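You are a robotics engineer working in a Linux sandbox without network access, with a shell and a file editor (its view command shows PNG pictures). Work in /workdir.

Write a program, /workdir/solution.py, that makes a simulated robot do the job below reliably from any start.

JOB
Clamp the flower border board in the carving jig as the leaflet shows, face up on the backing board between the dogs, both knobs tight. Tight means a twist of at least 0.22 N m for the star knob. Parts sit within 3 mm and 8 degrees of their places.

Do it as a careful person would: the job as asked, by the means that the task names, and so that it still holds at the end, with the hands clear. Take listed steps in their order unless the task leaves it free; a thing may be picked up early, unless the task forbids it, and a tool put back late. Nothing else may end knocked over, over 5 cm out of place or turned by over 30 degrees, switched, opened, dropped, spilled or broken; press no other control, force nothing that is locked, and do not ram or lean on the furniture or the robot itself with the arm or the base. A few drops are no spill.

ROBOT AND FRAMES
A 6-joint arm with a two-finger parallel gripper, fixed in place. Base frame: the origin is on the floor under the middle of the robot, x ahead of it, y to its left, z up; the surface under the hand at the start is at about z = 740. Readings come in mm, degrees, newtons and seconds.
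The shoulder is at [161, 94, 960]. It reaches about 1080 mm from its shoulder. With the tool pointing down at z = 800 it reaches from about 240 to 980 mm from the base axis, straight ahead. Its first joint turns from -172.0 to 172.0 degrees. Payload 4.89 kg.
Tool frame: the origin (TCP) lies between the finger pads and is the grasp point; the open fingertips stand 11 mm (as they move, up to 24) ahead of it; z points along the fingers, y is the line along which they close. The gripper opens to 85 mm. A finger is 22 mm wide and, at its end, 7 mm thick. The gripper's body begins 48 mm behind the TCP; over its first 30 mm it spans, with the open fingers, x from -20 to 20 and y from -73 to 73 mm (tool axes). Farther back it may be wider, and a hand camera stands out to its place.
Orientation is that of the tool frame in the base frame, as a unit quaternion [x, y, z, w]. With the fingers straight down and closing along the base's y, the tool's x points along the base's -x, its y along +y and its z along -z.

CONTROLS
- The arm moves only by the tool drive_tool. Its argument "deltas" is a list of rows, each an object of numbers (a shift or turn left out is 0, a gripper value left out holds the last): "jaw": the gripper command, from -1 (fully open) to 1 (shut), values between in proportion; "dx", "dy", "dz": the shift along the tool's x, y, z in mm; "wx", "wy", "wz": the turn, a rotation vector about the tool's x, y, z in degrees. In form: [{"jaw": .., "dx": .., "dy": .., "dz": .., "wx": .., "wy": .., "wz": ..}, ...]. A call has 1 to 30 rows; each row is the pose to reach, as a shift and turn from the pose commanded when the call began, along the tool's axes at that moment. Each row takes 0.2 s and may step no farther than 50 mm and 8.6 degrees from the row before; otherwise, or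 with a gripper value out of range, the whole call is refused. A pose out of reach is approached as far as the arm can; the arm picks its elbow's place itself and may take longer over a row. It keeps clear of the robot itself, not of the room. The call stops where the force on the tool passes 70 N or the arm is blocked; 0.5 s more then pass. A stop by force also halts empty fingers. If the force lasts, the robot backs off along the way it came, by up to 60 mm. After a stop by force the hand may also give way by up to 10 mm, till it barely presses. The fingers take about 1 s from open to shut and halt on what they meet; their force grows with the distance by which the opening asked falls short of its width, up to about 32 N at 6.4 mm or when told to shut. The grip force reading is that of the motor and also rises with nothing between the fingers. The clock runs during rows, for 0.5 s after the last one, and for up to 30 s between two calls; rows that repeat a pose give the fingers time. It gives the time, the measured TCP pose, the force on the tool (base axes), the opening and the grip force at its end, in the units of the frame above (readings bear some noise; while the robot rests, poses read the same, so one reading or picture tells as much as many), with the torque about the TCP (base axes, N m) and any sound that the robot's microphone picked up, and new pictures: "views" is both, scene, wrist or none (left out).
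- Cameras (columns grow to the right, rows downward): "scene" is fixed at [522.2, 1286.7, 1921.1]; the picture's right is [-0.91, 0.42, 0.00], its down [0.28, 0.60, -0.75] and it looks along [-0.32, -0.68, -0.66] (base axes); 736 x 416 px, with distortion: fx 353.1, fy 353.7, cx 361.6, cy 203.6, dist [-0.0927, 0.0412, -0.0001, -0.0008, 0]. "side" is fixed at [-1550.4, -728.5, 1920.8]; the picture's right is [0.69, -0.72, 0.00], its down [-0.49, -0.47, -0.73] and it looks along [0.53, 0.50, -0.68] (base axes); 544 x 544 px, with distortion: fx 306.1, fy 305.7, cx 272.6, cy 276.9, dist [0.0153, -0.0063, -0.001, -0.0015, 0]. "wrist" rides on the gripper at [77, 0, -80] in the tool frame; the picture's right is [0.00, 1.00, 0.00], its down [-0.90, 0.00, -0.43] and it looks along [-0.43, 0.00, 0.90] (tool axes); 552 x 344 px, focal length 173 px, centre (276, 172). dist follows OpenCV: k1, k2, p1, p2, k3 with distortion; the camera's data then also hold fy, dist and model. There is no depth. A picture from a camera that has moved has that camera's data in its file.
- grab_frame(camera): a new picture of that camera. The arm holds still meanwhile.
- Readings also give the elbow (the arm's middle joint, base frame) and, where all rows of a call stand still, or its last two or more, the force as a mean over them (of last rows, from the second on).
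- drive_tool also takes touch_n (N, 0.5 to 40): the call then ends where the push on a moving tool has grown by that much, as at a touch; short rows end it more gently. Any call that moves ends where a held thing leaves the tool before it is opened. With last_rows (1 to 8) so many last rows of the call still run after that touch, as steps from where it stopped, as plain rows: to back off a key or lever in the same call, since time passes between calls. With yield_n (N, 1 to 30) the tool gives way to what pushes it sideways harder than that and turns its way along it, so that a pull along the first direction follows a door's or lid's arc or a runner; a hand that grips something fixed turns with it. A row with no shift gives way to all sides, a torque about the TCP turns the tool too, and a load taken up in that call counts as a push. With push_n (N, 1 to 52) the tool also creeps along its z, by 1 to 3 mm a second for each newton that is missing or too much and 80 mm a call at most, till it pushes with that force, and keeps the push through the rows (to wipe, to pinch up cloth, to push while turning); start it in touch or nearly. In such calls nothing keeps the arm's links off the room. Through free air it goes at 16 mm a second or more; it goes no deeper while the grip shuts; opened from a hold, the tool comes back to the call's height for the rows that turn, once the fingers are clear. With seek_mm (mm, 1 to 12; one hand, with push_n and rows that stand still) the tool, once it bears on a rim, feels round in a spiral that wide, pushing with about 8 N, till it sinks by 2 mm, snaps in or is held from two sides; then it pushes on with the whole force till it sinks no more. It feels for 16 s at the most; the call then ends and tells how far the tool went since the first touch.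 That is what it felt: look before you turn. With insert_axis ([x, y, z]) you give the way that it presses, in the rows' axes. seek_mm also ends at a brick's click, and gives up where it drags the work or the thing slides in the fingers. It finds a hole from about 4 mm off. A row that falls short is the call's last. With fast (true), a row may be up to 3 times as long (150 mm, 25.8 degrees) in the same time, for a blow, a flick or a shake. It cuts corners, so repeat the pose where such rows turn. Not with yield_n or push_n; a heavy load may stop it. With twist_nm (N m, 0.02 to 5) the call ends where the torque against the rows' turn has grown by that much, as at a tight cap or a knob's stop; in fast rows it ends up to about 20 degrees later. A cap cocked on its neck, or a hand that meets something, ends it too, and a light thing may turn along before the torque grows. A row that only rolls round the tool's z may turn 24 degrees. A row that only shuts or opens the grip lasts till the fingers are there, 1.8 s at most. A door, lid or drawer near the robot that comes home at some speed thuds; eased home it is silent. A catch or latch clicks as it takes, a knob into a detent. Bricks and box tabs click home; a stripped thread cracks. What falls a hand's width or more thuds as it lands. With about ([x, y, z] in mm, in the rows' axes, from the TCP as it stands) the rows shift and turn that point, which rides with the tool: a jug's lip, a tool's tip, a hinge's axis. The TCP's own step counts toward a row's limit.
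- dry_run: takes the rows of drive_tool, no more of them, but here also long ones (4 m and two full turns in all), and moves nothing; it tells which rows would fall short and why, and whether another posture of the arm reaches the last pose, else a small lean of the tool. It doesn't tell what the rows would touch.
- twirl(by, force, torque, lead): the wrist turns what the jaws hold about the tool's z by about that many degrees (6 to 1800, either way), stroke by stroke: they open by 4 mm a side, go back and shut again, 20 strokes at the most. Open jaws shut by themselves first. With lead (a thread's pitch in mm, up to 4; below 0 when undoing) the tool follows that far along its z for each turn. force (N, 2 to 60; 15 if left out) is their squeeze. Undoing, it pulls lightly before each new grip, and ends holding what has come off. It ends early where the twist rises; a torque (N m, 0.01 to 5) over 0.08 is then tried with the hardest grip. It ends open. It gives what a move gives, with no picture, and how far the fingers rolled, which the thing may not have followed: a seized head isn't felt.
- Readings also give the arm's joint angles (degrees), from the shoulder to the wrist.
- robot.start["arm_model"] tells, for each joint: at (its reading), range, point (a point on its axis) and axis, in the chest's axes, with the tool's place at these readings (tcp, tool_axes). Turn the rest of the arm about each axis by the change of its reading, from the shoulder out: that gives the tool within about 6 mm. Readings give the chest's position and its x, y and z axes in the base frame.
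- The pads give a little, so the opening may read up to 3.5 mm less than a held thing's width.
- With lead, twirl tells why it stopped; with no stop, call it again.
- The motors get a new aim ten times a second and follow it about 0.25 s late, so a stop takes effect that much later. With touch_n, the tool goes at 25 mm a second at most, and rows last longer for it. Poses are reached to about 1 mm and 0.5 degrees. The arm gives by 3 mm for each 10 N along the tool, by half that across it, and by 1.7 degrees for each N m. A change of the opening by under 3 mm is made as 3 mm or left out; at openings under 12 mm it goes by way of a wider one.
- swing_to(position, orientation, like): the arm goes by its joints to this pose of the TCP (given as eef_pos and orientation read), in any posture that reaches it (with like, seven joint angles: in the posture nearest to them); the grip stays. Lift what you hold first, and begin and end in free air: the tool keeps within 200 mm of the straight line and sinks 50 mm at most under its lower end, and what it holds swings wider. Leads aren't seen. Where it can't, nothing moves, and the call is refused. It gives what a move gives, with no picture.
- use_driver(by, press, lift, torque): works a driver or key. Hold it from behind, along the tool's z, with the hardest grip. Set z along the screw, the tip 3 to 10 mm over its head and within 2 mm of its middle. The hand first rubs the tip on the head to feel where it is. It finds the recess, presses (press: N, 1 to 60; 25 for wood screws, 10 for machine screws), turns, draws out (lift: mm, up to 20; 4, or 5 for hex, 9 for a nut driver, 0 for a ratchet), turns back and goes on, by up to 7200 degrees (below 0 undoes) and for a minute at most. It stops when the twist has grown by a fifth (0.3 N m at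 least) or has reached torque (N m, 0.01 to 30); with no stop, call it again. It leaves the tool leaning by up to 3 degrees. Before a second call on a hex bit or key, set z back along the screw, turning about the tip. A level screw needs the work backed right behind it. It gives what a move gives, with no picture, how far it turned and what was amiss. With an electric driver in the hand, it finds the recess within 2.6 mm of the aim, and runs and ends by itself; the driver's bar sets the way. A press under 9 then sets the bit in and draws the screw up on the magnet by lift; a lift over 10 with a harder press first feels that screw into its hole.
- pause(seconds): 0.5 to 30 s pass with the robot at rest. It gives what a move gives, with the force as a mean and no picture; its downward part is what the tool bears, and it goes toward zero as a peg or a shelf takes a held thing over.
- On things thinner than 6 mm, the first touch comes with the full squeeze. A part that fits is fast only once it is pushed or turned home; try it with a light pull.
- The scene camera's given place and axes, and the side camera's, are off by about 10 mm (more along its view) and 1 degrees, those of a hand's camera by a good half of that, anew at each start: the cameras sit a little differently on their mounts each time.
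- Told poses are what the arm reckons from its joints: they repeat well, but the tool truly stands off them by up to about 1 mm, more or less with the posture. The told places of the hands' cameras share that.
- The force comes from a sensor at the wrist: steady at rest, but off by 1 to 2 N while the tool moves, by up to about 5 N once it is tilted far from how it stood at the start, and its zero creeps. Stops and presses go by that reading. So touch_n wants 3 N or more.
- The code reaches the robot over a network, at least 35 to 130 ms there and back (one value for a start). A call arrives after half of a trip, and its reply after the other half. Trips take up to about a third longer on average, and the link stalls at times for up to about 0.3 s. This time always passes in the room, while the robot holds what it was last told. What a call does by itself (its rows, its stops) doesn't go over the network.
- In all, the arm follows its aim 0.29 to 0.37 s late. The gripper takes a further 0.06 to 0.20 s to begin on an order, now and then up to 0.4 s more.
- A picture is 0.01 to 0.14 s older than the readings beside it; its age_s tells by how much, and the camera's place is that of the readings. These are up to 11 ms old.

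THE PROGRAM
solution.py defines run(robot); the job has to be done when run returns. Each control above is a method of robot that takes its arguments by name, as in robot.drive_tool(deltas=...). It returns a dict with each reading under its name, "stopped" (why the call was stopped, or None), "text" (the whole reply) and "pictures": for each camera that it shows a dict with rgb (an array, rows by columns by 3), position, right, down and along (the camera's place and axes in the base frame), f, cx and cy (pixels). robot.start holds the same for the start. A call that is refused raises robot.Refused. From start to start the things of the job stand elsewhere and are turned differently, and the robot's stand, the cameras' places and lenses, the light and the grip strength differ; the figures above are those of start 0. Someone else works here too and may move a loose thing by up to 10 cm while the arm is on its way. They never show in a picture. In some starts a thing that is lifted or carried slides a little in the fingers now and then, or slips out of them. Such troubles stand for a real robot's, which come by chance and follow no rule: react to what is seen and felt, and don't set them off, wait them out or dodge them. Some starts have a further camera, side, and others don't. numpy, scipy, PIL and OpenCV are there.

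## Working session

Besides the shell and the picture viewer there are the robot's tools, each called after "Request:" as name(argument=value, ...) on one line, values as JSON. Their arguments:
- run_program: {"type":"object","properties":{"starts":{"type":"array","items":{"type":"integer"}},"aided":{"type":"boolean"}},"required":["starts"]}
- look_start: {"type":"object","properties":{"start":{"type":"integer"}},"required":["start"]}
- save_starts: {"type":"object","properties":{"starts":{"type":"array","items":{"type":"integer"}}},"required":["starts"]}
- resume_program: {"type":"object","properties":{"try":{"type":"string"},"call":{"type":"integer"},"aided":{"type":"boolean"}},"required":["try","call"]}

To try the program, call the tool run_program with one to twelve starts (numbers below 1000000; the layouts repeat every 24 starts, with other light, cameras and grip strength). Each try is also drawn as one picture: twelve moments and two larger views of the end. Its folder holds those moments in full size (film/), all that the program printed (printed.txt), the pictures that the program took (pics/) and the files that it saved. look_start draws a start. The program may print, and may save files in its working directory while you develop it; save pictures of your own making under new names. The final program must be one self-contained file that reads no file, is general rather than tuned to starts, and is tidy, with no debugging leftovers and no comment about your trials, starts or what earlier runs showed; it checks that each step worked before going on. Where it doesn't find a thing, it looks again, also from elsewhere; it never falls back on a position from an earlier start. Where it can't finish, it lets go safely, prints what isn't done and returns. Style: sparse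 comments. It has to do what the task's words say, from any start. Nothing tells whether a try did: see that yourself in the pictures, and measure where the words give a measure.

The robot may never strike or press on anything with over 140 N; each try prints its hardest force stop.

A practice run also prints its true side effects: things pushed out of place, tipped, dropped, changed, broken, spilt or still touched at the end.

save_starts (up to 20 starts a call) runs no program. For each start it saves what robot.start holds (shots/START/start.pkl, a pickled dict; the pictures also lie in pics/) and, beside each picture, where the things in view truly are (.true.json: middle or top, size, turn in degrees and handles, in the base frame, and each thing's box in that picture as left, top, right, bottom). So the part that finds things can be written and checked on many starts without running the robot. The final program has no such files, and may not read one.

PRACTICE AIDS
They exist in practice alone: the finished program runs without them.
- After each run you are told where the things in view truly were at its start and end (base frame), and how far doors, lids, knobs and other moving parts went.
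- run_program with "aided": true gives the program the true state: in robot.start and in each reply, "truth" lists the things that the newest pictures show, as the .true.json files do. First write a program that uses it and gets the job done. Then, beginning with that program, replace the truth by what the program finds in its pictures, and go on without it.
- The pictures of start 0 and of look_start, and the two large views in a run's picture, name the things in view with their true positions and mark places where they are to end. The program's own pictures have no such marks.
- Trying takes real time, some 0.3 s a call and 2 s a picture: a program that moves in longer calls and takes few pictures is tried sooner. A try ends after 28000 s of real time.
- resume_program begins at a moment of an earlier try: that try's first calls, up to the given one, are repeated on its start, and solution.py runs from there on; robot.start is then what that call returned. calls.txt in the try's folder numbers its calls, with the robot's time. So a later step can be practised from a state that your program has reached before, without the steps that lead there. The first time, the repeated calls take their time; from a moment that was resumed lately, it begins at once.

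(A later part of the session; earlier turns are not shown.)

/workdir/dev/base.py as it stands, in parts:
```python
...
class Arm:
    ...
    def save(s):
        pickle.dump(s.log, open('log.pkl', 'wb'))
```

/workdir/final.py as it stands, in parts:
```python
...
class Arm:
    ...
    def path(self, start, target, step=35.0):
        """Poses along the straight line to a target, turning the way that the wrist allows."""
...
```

Request:
run_program(starts=[5004,5005,5006,5007,5008,5009,5010,5011,5012,5013,5014,5015])

```text
start 5004: the program ran to its end; ended at 887 s after 392 calls; force stops 0; side effects: none; picture: runs/060_start5004/film.png
truly, at the start (base frame, mm): pale backing board middle [517.0, -25.0, 748.0], turned -137.0 degrees; flower border board middle [371.0, -206.0, 750.0], turned 86.0 degrees; bench dog middle [694.0, 11.0, 771.0], turned 45.0 degrees; bench dog middle [732.0, -28.0, 771.0], turned 45.0 degrees; bench dog middle [770.0, -66.0, 771.0], turned 45.0 degrees; bench dog middle [808.0, -104.0, 771.0], turned 45.0 degrees; clamp bar middle [554.0, -518.0, 748.0], turned -40.0 degrees; clamp bar middle [436.0, -436.0, 748.0], turned 177.0 degrees; star knob middle [460.0, -368.0, 751.0], turned 51.0 degrees; star knob middle [562.0, -410.0, 751.0], turned -14.0 degrees; carving jig leaflet middle [804.0, -379.0, 873.0], turned -135.0 degrees
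truly, at the end (base frame, mm): pale backing board middle [590.0, -194.0, 774.0], turned -135.0 degrees; flower border board middle [590.0, -194.0, 792.0], turned -135.0 degrees; bench dog middle [606.0, -119.0, 771.0], turned 46.0 degrees; bench dog middle [515.0, -210.0, 771.0], turned 45.0 degrees; bench dog middle [573.0, -269.0, 771.0], turned 45.0 degrees; bench dog middle [665.0, -177.0, 771.0], turned 45.0 degrees; clamp bar middle [507.0, -277.0, 810.0], turned 45.0 degrees; clamp bar middle [673.0, -111.0, 810.0], turned -135.0 degrees; star knob middle [506.0, -277.0, 829.0], turned 7.0 degrees; star knob middle [673.0, -110.0, 829.0], turned -52.0 degrees; short petal middle [268.0, -614.0, 748.0], turned -143.0 degrees; long petal middle [314.0, -660.0, 748.0], turned 57.0 degrees; short petal middle [360.0, -706.0, 748.0], turned -124.0 degrees; carving jig leaflet middle [804.0, -379.0, 873.0], turned -135.0 degrees; long petal middle [208.0, -675.0, 748.0], turned -137.0 degrees
The flower border board is clamped. The knobs took 0.46 and 0.44 N m.

start 5005: the program ran to its end; ended at 859 s after 404 calls; force stops 0; side effects: none; picture: runs/060_start5005/film.png
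truly, at the start (base frame, mm): pale backing board middle [708.0, 85.0, 748.0], turned 65.0 degrees; flower border board middle [507.0, -110.0, 750.0], turned -143.0 degrees; bench dog middle [835.0, 81.0, 771.0], turned 45.0 degrees; bench dog middle [873.0, 43.0, 771.0], turned 45.0 degrees; bench dog middle [911.0, 5.0, 771.0], turned 45.0 degrees; bench dog middle [950.0, -33.0, 771.0], turned 45.0 degrees; clamp bar middle [520.0, -254.0, 748.0], turned -13.0 degrees; clamp bar middle [455.0, -362.0, 748.0], turned 162.0 degrees; star knob middle [583.0, -314.0, 751.0], turned 3.0 degrees; star knob middle [643.0, -363.0, 751.0], turned 17.0 degrees
truly, at the end (base frame, mm): pale backing board middle [732.0, -123.0, 774.0], turned 45.0 degrees; flower border board middle [731.0, -124.0, 792.0], turned -135.0 degrees; bench dog middle [748.0, -48.0, 771.0], turned 45.0 degrees; bench dog middle [656.0, -140.0, 771.0], turned 45.0 degrees; bench dog middle [715.0, -198.0, 771.0], turned 45.0 degrees; bench dog middle [806.0, -107.0, 771.0], turned 45.0 degrees; clamp bar middle [815.0, -39.0, 810.0], turned 45.0 degrees; clamp bar middle [648.0, -206.0, 810.0], turned -135.0 degrees; star knob middle [815.0, -40.0, 829.0], turned -51.0 degrees; star knob middle [648.0, -206.0, 829.0], turned 4.0 degrees; short petal middle [409.0, -544.0, 748.0], turned -143.0 degrees; long petal middle [455.0, -590.0, 748.0], turned 57.0 degrees; short petal middle [501.0, -636.0, 748.0], turned -124.0 degrees; carving jig leaflet middle [944.0, -308.0, 873.0], turned -132.0 degrees; long petal middle [349.0, -604.0, 748.0], turned -137.0 degrees
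The flower border board is clamped. The knobs took 0.42 and 0.42 N m.

start 5006: the program ran to its end; ended at 877 s after 379 calls; force stops 0; side effects: none; picture: runs/060_start5006/film.png
truly, at the start (base frame, mm): pale backing board middle [678.0, -66.0, 748.0], turned -134.0 degrees; flower border board middle [492.0, -282.0, 750.0], turned -111.0 degrees; bench dog middle [800.0, -95.0, 771.0], turned 45.0 degrees; bench dog middle [838.0, -134.0, 771.0], turned 45.0 degrees; bench dog middle [876.0, -172.0, 771.0], turned 45.0 degrees; bench dog middle [914.0, -210.0, 771.0], turned 45.0 degrees; clamp bar middle [680.0, -524.0, 748.0], turned 169.0 degrees; clamp bar middle [475.0, -526.0, 748.0], turned 91.0 degrees; star knob middle [541.0, -459.0, 751.0], turned 16.0 degrees; star knob middle [627.0, -609.0, 751.0], turned 62.0 degrees
truly, at the end (base frame, mm): pale backing board middle [697.0, -300.0, 774.0], turned -135.0 degrees; flower border board middle [696.0, -299.0, 792.0], turned -135.0 degrees; bench dog middle [713.0, -225.0, 771.0], turned 45.0 degrees; bench dog middle [621.0, -317.0, 771.0], turned 45.0 degrees; bench dog middle [679.0, -375.0, 771.0], turned 45.0 degrees; bench dog middle [771.0, -283.0, 771.0], turned 55.0 degrees; clamp bar middle [779.0, -216.0, 810.0], turned -135.0 degrees; clamp bar middle [612.0, -383.0, 810.0], turned 45.0 degrees; star knob middle [779.0, -216.0, 829.0], turned 12.0 degrees; star knob middle [612.0, -383.0, 829.0], turned 8.0 degrees; short petal middle [374.0, -721.0, 748.0], turned -143.0 degrees; long petal middle [420.0, -767.0, 748.0], turned 57.0 degrees; short petal middle [466.0, -812.0, 748.0], turned -124.0 degrees; long petal middle [314.0, -781.0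, 748.0], turned -137.0 degrees; carving jig leaflet middle [916.0, -504.0, 873.0], turned -137.0 degrees
The flower border board is clamped. The knobs took 0.38 and 0.41 N m.

start 5007: the program ran to its end; ended at 812 s after 378 calls; force stops 0; side effects: none; picture: runs/060_start5007/film.png
truly, at the start (base frame, mm): pale backing board middle [646.0, -115.0, 748.0], turned -154.0 degrees; flower border board middle [474.0, -318.0, 750.0], turned -138.0 degrees; bench dog middle [800.0, -96.0, 771.0], turned 45.0 degrees; bench dog middle [838.0, -134.0, 771.0], turned 45.0 degrees; bench dog middle [876.0, -172.0, 771.0], turned 45.0 degrees; bench dog middle [914.0, -210.0, 771.0], turned 45.0 degrees; clamp bar middle [768.0, -481.0, 748.0], turned -62.0 degrees; clamp bar middle [568.0, -676.0, 748.0], turned -115.0 degrees; star knob middle [502.0, -482.0, 751.0], turned -27.0 degrees; star knob middle [583.0, -529.0, 751.0], turned 14.0 degrees
truly, at the end (base frame, mm): pale backing board middle [696.0, -300.0, 774.0], turned -135.0 degrees; flower border board middle [696.0, -300.0, 792.0], turned -135.0 degrees; bench dog middle [712.0, -225.0, 771.0], turned 45.0 degrees; bench dog middle [620.0, -317.0, 771.0], turned 46.0 degrees; bench dog middle [679.0, -375.0, 771.0], turned 45.0 degrees; bench dog middle [771.0, -283.0, 771.0], turned 45.0 degrees; clamp bar middle [778.0, -217.0, 810.0], turned -135.0 degrees; clamp bar middle [612.0, -384.0, 810.0], turned -135.0 degrees; star knob middle [612.0, -383.0, 829.0], turned -50.0 degrees; star knob middle [779.0, -217.0, 829.0], turned -45.0 degrees; short petal middle [374.0, -721.0, 748.0], turned -143.0 degrees; long petal middle [420.0, -767.0, 748.0], turned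 57.0 degrees; short petal middle [466.0, -813.0, 748.0], turned -124.0 degrees; carving jig leaflet middle [895.0, -588.0, 873.0], turned -139.0 degrees; long petal middle [314.0, -781.0, 748.0], turned -137.0 degrees
The flower border board is clamped. The knobs took 0.36 and 0.41 N m.

start 5008: the program ran to its end; ended at 845 s after 377 calls; force stops 0; side effects: none; picture: runs/060_start5008/film.png
truly, at the start (base frame, mm): pale backing board middle [699.0, -36.0, 748.0], turned 48.0 degrees; flower border board middle [516.0, -258.0, 750.0], turned -137.0 degrees; bench dog middle [835.0, -60.0, 771.0], turned 45.0 degrees; bench dog middle [873.0, -98.0, 771.0], turned 45.0 degrees; bench dog middle [911.0, -136.0, 771.0], turned 45.0 degrees; bench dog middle [950.0, -175.0, 771.0], turned 45.0 degrees; clamp bar middle [520.0, -367.0, 748.0], turned -135.0 degrees; clamp bar middle [452.0, -472.0, 748.0], turned 104.0 degrees; star knob middle [552.0, -433.0, 751.0], turned 25.0 degrees; star knob middle [616.0, -504.0, 751.0], turned -174.0 degrees
truly, at the end (base frame, mm): pale backing board middle [732.0, -265.0, 774.0], turned 45.0 degrees; flower border board middle [732.0, -265.0, 792.0], turned -135.0 degrees; bench dog middle [748.0, -189.0, 771.0], turned 46.0 degrees; bench dog middle [656.0, -281.0, 771.0], turned 44.0 degrees; bench dog middle [715.0, -339.0, 771.0], turned 46.0 degrees; bench dog middle [806.0, -248.0, 771.0], turned 46.0 degrees; clamp bar middle [814.0, -181.0, 810.0], turned -135.0 degrees; clamp bar middle [648.0, -348.0, 810.0], turned 45.0 degrees; star knob middle [815.0, -181.0, 829.0], turned 9.0 degrees; star knob middle [648.0, -348.0, 829.0], turned 132.0 degrees; short petal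 middle [409.0, -685.0, 748.0], turned -143.0 degrees; long petal middle [455.0, -731.0, 748.0], turned 57.0 degrees; short petal middle [501.0, -777.0, 748.0], turned -124.0 degrees; long petal middle [349.0, -745.0, 748.0], turned -137.0 degrees; carving jig leaflet middle [950.0, -499.0, 873.0], turned -149.0 degrees
The flower border board is clamped. The knobs took 0.37 and 0.38 N m.

start 5009: the program ran to its end; ended at 863 s after 380 calls; force stops 0; side effects: none; picture: runs/060_start5009/film.png
truly, at the start (base frame, mm): pale backing board middle [694.0, 20.0, 748.0], turned -123.0 degrees; flower border board middle [530.0, -217.0, 750.0], turned -131.0 degrees; bench dog middle [835.0, 10.0, 771.0], turned 45.0 degrees; bench dog middle [873.0, -28.0, 771.0], turned 45.0 degrees; bench dog middle [911.0, -66.0, 771.0], turned 45.0 degrees; bench dog middle [950.0, -104.0, 771.0], turned 45.0 degrees; clamp bar middle [473.0, -403.0, 748.0], turned -44.0 degrees; clamp bar middle [819.0, -313.0, 748.0], turned -154.0 degrees; star knob middle [573.0, -328.0, 751.0], turned 28.0 degrees; star knob middle [643.0, -365.0, 751.0], turned 65.0 degrees; short petal middle [409.0, -615.0, 748.0], turned -143.0 degrees; long petal middle [455.0, -661.0, 748.0], turned 57.0 degrees; long petal middle [349.0, -675.0, 748.0], turned -137.0 degrees; short petal middle [501.0, -707.0, 748.0], turned -124.0 degrees; short petal middle [395.0, -721.0, 748.0], turned 50.0 degrees; long petal middle [441.0, -767.0, 748.0], turned 42.0 degrees
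truly, at the end (base frame, mm): pale backing board middle [731.0, -193.0, 774.0], turned -135.0 degrees; flower border board middle [732.0, -194.0, 792.0], turned -135.0 degrees; bench dog middle [748.0, -118.0, 771.0], turned 45.0 degrees; bench dog middle [656.0, -211.0, 771.0], turned 46.0 degrees; bench dog middle [714.0, -269.0, 771.0], turned 45.0 degrees; bench dog middle [806.0, -177.0, 771.0], turned 45.0 degrees; clamp bar middle [647.0, -278.0, 810.0], turned 45.0 degrees; clamp bar middle [815.0, -111.0, 810.0], turned -135.0 degrees; star knob middle [648.0, -277.0, 829.0], turned 9.0 degrees; star knob middle [815.0, -111.0, 829.0], turned 12.0 degrees; short petal middle [409.0, -615.0, 748.0], turned -143.0 degrees; long petal middle [455.0, -661.0, 748.0], turned 57.0 degrees; short petal middle [501.0, -707.0, 748.0], turned -124.0 degrees; long petal middle [349.0, -675.0, 748.0], turned -137.0 degrees
The flower border board is clamped. The knobs took 0.37 and 0.41 N m.

start 5010: the program ran to its end; ended at 865 s after 380 calls; force stops 0; side effects: none; picture: runs/060_start5010/film.png
truly, at the start (base frame, mm): pale backing board middle [604.0, 76.0, 748.0], turned -139.0 degrees; flower border board middle [450.0, -121.0, 750.0], turned -112.0 degrees; bench dog middle [764.0, 81.0, 771.0], turned 45.0 degrees; bench dog middle [803.0, 43.0, 771.0], turned 45.0 degrees; bench dog middle [841.0, 5.0, 771.0], turned 45.0 degrees; bench dog middle [879.0, -33.0, 771.0], turned 45.0 degrees; clamp bar middle [398.0, -406.0, 748.0], turned -83.0 degrees; clamp bar middle [354.0, -266.0, 748.0], turned -101.0 degrees; star knob middle [556.0, -360.0, 751.0], turned 23.0 degrees; star knob middle [637.0, -331.0, 751.0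], turned 174.0 degrees
truly, at the end (base frame, mm): pale backing board middle [661.0, -123.0, 774.0], turned -135.0 degrees; flower border board middle [661.0, -123.0, 792.0], turned -135.0 degrees; bench dog middle [677.0, -48.0, 771.0], turned 45.0 degrees; bench dog middle [585.0, -140.0, 771.0], turned 45.0 degrees; bench dog middle [644.0, -198.0, 771.0], turned 46.0 degrees; bench dog middle [735.0, -107.0, 771.0], turned 46.0 degrees; clamp bar middle [576.0, -206.0, 810.0], turned -135.0 degrees; clamp bar middle [744.0, -39.0, 810.0], turned -135.0 degrees; star knob middle [577.0, -207.0, 829.0], turned 2.0 degrees; star knob middle [744.0, -40.0, 829.0], turned 130.0 degrees; short petal middle [339.0, -544.0, 748.0], turned -143.0 degrees; long petal middle [385.0, -590.0, 748.0], turned 57.0 degrees; carving jig leaflet middle [850.0, -348.0, 873.0], turned -142.0 degrees; short petal middle [430.0, -636.0, 748.0], turned -124.0 degrees; long petal middle [278.0, -604.0, 748.0], turned -137.0 degrees
The flower border board is clamped. The knobs took 0.42 and 0.40 N m.

start 5011: the program ran to its end; ended at 837 s after 370 calls; force stops 0; side effects: none; picture: runs/060_start5011/film.png
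truly, at the start (base frame, mm): pale backing board middle [507.0, 446.0, 748.0], turned -96.0 degrees; flower border board middle [512.0, 177.0, 750.0], turned -84.0 degrees; bench dog middle [583.0, 548.0, 771.0], turned 90.0 degrees; bench dog middle [637.0, 548.0, 771.0], turned 90.0 degrees; bench dog middle [691.0, 548.0, 771.0], turned 90.0 degrees; bench dog middle [745.0, 548.0, 771.0], turned 90.0 degrees; clamp bar middle [734.0, 76.0, 748.0], turned 131.0 degrees; clamp bar middle [582.0, -21.0, 748.0], turned 164.0 degrees; star knob middle [647.0, 149.0, 751.0], turned 88.0 degrees; star knob middle [810.0, 136.0, 751.0], turned -96.0 degrees
truly, at the end (base frame, mm): pale backing board middle [654.0, 330.0, 774.0], turned -90.0 degrees; flower border board middle [654.0, 331.0, 792.0], turned -90.0 degrees; bench dog middle [613.0, 395.0, 771.0], turned 90.0 degrees; bench dog middle [613.0, 265.0, 771.0], turned 90.0 degrees; bench dog middle [695.0, 265.0, 771.0], turned 90.0 degrees; bench dog middle [695.0, 395.0, 771.0], turned 91.0 degrees; clamp bar middle [653.0, 448.0, 810.0], turned 90.0 degrees; clamp bar middle [655.0, 212.0, 810.0], turned 90.0 degrees; star knob middle [654.0, 448.0, 829.0], turned 53.0 degrees; star knob middle [654.0, 212.0, 829.0], turned -124.0 degrees; short petal middle [724.0, -195.0, 748.0], turned -98.0 degrees; long petal middle [789.0, -195.0, 748.0], turned 102.0 degrees; carving jig leaflet middle [971.0, 249.0, 873.0], turned -91.0 degrees; short petal middle [854.0, -195.0, 748.0], turned -79.0 degrees; long petal middle [724.0, -280.0, 748.0], turned -92.0 degrees
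The flower border board is clamped. The knobs took 0.40 and 0.40 N m.

start 5012: the program ran to its end; ended at 896 s after 412 calls; force stops 0; side effects: none; picture: runs/060_start5012/film.png
truly, at the start (base frame, mm): pale backing board middle [697.0, 45.0, 748.0], turned -133.0 degrees; flower border board middle [493.0, -137.0, 750.0], turned -135.0 degrees; bench dog middle [800.0, 46.0, 771.0], turned 45.0 degrees; bench dog middle [838.0, 8.0, 771.0], turned 45.0 degrees; bench dog middle [876.0, -30.0, 771.0], turned 45.0 degrees; bench dog middle [914.0, -69.0, 771.0], turned 45.0 degrees; clamp bar middle [482.0, -368.0, 748.0], turned -167.0 degrees; clamp bar middle [762.0, -300.0, 748.0], turned 60.0 degrees; star knob middle [709.0, -351.0, 751.0], turned 72.0 degrees; star knob middle [600.0, -355.0, 751.0], turned -107.0 degrees; short petal middle [374.0, -579.0, 748.0], turned -143.0 degrees; long petal middle [420.0, -625.0, 748.0], turned 57.0 degrees; long petal middle [314.0, -639.0, 748.0], turned -137.0 degrees
truly, at the end (base frame, mm): pale backing board middle [696.0, -158.0, 774.0], turned -135.0 degrees; flower border board middle [696.0, -158.0, 792.0], turned -135.0 degrees; bench dog middle [712.0, -83.0, 771.0], turned 45.0 degrees; bench dog middle [620.0, -175.0, 771.0], turned 46.0 degrees; bench dog middle [679.0, -234.0, 771.0], turned 45.0 degrees; bench dog middle [771.0, -141.0, 771.0], turned 45.0 degrees; clamp bar middle [613.0, -242.0, 810.0], turned -135.0 degrees; clamp bar middle [780.0, -75.0, 810.0], turned 45.0 degrees; star knob middle [779.0, -75.0, 829.0], turned 15.0 degrees; star knob middle [612.0, -242.0, 829.0], turned -170.0 degrees; short petal middle [374.0, -579.0, 748.0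], turned -143.0 degrees; long petal middle [420.0, -625.0, 748.0], turned 57.0 degrees; short petal middle [466.0, -671.0, 748.0], turned -124.0 degrees; carving jig leaflet middle [914.0, -372.0, 873.0], turned -131.0 degrees; long petal middle [314.0, -639.0, 748.0], turned -137.0 degrees
The flower border board is clamped. The knobs took 0.39 and 0.37 N m.

start 5013: the program ran to its end; ended at 785 s after 354 calls; force stops 0; side effects: none; picture: runs/060_start5013/film.png
truly, at the start (base frame, mm): pale backing board middle [647.0, -33.0, 748.0], turned -135.0 degrees; flower border board middle [480.0, -208.0, 750.0], turned -149.0 degrees; bench dog middle [800.0, -25.0, 771.0], turned 45.0 degrees; bench dog middle [838.0, -63.0, 771.0], turned 45.0 degrees; bench dog middle [876.0, -101.0, 771.0], turned 45.0 degrees; bench dog middle [914.0, -139.0, 771.0], turned 45.0 degrees; clamp bar middle [564.0, -537.0, 748.0], turned 58.0 degrees; clamp bar middle [732.0, -397.0, 748.0], turned -14.0 degrees; star knob middle [525.0, -398.0, 751.0], turned 133.0 degrees; star knob middle [604.0, -462.0, 751.0], turned 102.0 degrees; short petal middle [374.0, -650.0, 748.0], turned -143.0 degrees; long petal middle [420.0, -696.0, 748.0], turned 57.0 degrees
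truly, at the end (base frame, mm): pale backing board middle [696.0, -229.0, 774.0], turned -135.0 degrees; flower border board middle [696.0, -230.0, 792.0], turned -135.0 degrees; bench dog middle [712.0, -154.0, 771.0], turned 45.0 degrees; bench dog middle [621.0, -246.0, 771.0], turned 45.0 degrees; bench dog middle [679.0, -304.0, 771.0], turned 45.0 degrees; bench dog middle [771.0, -213.0, 771.0], turned 45.0 degrees; clamp bar middle [613.0, -312.0, 810.0], turned 45.0 degrees; clamp bar middle [779.0, -145.0, 810.0], turned 45.0 degrees; star knob middle [779.0, -146.0, 829.0], turned 86.0 degrees; star knob middle [612.0, -313.0, 829.0], turned 83.0 degrees; short petal middle [374.0, -650.0, 748.0], turned -143.0 degrees; long petal middle [420.0, -696.0, 748.0], turned 57.0 degrees; short petal middle [466.0, -742.0, 748.0], turned -124.0 degrees; long petal middle [314.0, -710.0, 748.0], turned -137.0 degrees; carving jig leaflet middle [903.0, -514.0, 873.0], turned -126.0 degrees
The flower border board is clamped. The knobs took 0.37 and 0.37 N m.

start 5014: the program ran to its end; ended at 851 s after 397 calls; force stops 0; side effects: none; picture: runs/060_start5014/film.png
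truly, at the start (base frame, mm): pale backing board middle [653.0, -11.0, 748.0], turned -141.0 degrees; flower border board middle [499.0, -207.0, 750.0], turned -127.0 degrees; bench dog middle [800.0, -25.0, 771.0], turned 45.0 degrees; bench dog middle [838.0, -63.0, 771.0], turned 45.0 degrees; bench dog middle [876.0, -101.0, 771.0], turned 45.0 degrees; bench dog middle [914.0, -139.0, 771.0], turned 45.0 degrees; clamp bar middle [386.0, -381.0, 748.0], turned -170.0 degrees; clamp bar middle [715.0, -412.0, 748.0], turned -52.0 degrees; star knob middle [482.0, -343.0, 751.0], turned 145.0 degrees; star knob middle [558.0, -362.0, 751.0], turned 40.0 degrees
truly, at the end (base frame, mm): pale backing board middle [696.0, -229.0, 774.0], turned -135.0 degrees; flower border board middle [696.0, -229.0, 792.0], turned -135.0 degrees; bench dog middle [712.0, -154.0, 771.0], turned 45.0 degrees; bench dog middle [621.0, -246.0, 771.0], turned 45.0 degrees; bench dog middle [679.0, -305.0, 771.0], turned 46.0 degrees; bench dog middle [771.0, -212.0, 771.0], turned 45.0 degrees; clamp bar middle [613.0, -313.0, 810.0], turned -135.0 degrees; clamp bar middle [779.0, -146.0, 810.0], turned -134.0 degrees; star knob middle [612.0, -313.0, 829.0], turned 135.0 degrees; star knob middle [779.0, -146.0, 829.0], turned 16.0 degrees; short petal middle [374.0, -650.0, 748.0], turned -143.0 degrees; long petal middle [420.0, -696.0, 748.0], turned 57.0 degrees; short petal middle [466.0, -742.0, 748.0], turned -124.0 degrees; long petal middle [314.0, -710.0, 748.0], turned -137.0 degrees
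The flower border board is clamped. The knobs took 0.34 and 0.34 N m.

start 5015: the program ran to its end; ended at 842 s after 383 calls; force stops 0; side effects: none; picture: runs/060_start5015/film.png
truly, at the start (base frame, mm): pale backing board middle [759.0, -98.0, 748.0], turned 51.0 degrees; flower border board middle [540.0, -317.0, 750.0], turned 49.0 degrees; bench dog middle [870.0, -95.0, 771.0], turned 45.0 degrees; bench dog middle [909.0, -134.0, 771.0], turned 45.0 degrees; bench dog middle [947.0, -172.0, 771.0], turned 45.0 degrees; bench dog middle [985.0, -210.0, 771.0], turned 45.0 degrees; clamp bar middle [566.0, -406.0, 748.0], turned -164.0 degrees; clamp bar middle [719.0, -519.0, 748.0], turned -152.0 degrees; star knob middle [653.0, -479.0, 751.0], turned 61.0 degrees; star knob middle [577.0, -508.0, 751.0], turned 27.0 degrees
truly, at the end (base frame, mm): pale backing board middle [767.0, -300.0, 774.0], turned 45.0 degrees; flower border board middle [767.0, -301.0, 792.0], turned -135.0 degrees; bench dog middle [783.0, -225.0, 771.0], turned 46.0 degrees; bench dog middle [691.0, -316.0, 771.0], turned 45.0 degrees; bench dog middle [750.0, -375.0, 771.0], turned 45.0 degrees; bench dog middle [842.0, -283.0, 771.0], turned 45.0 degrees; clamp bar middle [683.0, -384.0, 810.0], turned -135.0 degrees; clamp bar middle [850.0, -216.0, 810.0], turned -135.0 degrees; star knob middle [850.0, -216.0, 829.0], turned 16.0 degrees; star knob middle [683.0, -383.0, 829.0], turned 14.0 degrees; short petal middle [445.0, -721.0, 748.0], turned -143.0 degrees; long petal middle [491.0, -767.0, 748.0], turned 57.0 degrees; short petal middle [537.0, -812.0, 748.0], turned -124.0 degrees; long petal middle [385.0, -781.0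, 748.0], turned -137.0 degrees
The flower border board is clamped. The knobs took 0.36 and 0.34 N m.
```

```bash
cd /workdir && md5sum solution.py final.py && wc -l solution.py && ls runs | tail -15 && ls runs/060_start5011 && for d in runs/060_*; do echo "$d: $(wc -l < $d/calls.txt) calls; printed: $(cat $d/printed.txt | tr '\n' '|' | cut -c1-200)"; done
```

```text
513bea4fc8d137195a0e5a436f0877a1  solution.py
513bea4fc8d137195a0e5a436f0877a1  final.py
1406 solution.py
059_start3035
059_start3040
059_start3061
060_start5004
060_start5005
060_start5006
060_start5007
060_start5008
060_start5009
060_start5010
060_start5011
060_start5012
060_start5013
060_start5014
060_start5015
calls.txt
film
film.png
pics
printed.txt
solution.py
runs/060_start5004: 392 calls; printed: The flower border board is clamped. The knobs took 0.46 and 0.44 N m.|
runs/060_start5005: 404 calls; printed: The flower border board is clamped. The knobs took 0.42 and 0.42 N m.|
runs/060_start5006: 379 calls; printed: The flower border board is clamped. The knobs took 0.38 and 0.41 N m.|
runs/060_start5007: 378 calls; printed: The flower border board is clamped. The knobs took 0.36 and 0.41 N m.|
runs/060_start5008: 377 calls; printed: The flower border board is clamped. The knobs took 0.37 and 0.38 N m.|
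runs/060_start5009: 380 calls; printed: The flower border board is clamped. The knobs took 0.37 and 0.41 N m.|
runs/060_start5010: 380 calls; printed: The flower border board is clamped. The knobs took 0.42 and 0.40 N m.|
runs/060_start5011: 370 calls; printed: The flower border board is clamped. The knobs took 0.40 and 0.40 N m.|
runs/060_start5012: 412 calls; printed: The flower border board is clamped. The knobs took 0.39 and 0.37 N m.|
runs/060_start5013: 354 calls; printed: The flower border board is clamped. The knobs took 0.37 and 0.37 N m.|
runs/060_start5014: 397 calls; printed: The flower border board is clamped. The knobs took 0.34 and 0.34 N m.|
runs/060_start5015: 383 calls; printed: The flower border board is clamped. The knobs took 0.36 and 0.34 N m.|
```

```bash
cd /workdir && ls runs/060_start5011/film | head -30; ls runs/060_start5011/pics | tail -8; tail -15 runs/060_start5011/calls.txt | cut -c1-220
```

```text
00_0s.png
01_35s.png
02_57s.png
03_88s.png
04_111s.png
05_138s.png
06_185s.png
07_235s.png
08_293s.png
09_480s.png
10_660s.png
11_837s.png
338_wrist.json
338_wrist.png
408_wrist.json
408_wrist.png
411_wrist.json
411_wrist.png
414_wrist.json
414_wrist.png
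356 820.7 s pause
357 821.8 s pause
358 822.9 s pause
359 824.0 s pause
360 825.0 s pause
361 826.1 s pause
362 827.3 s drive_tool
363 828.8 s drive_tool
364 829.0 s grab_frame
365 830.7 s drive_tool
366 833.0 s drive_tool
367 833.1 s grab_frame
368 834.4 s drive_tool
369 837.1 s drive_tool
370 837.2 s grab_frame
```

```bash
cd /workdir && cat > /tmp/sheet.py <<'EOF'
import sys, glob, os
from PIL import Image, ImageDraw
pat, out = sys.argv[1], sys.argv[2]
ds = sorted(glob.glob(pat))
W, H = 552, 344
cols = 3
rows = (len(ds) + cols - 1) // cols
sheet = Image.new('RGB', (W * cols, H * rows))
for i, d in enumerate(ds):
    ps = sorted(glob.glob(d + '/pics/*_wrist.png'), key=lambda p: int(os.path.basename(p).split('_')[0]))
    im = Image.open(ps[-3]).convert('RGB')
    im = im.crop((138, 60, 414, 232)).resize((W, H), Image.LANCZOS)
    ImageDraw.Draw(im).text((4, 4), os.path.basename(d), fill=(255, 255, 0))
    sheet.paste(im, (W * (i % cols), H * (i // cols)))
sheet.save(out)
EOF
python3 /tmp/sheet.py 'runs/060_*' /tmp/sheet060.png
```

```text
(no output)
```

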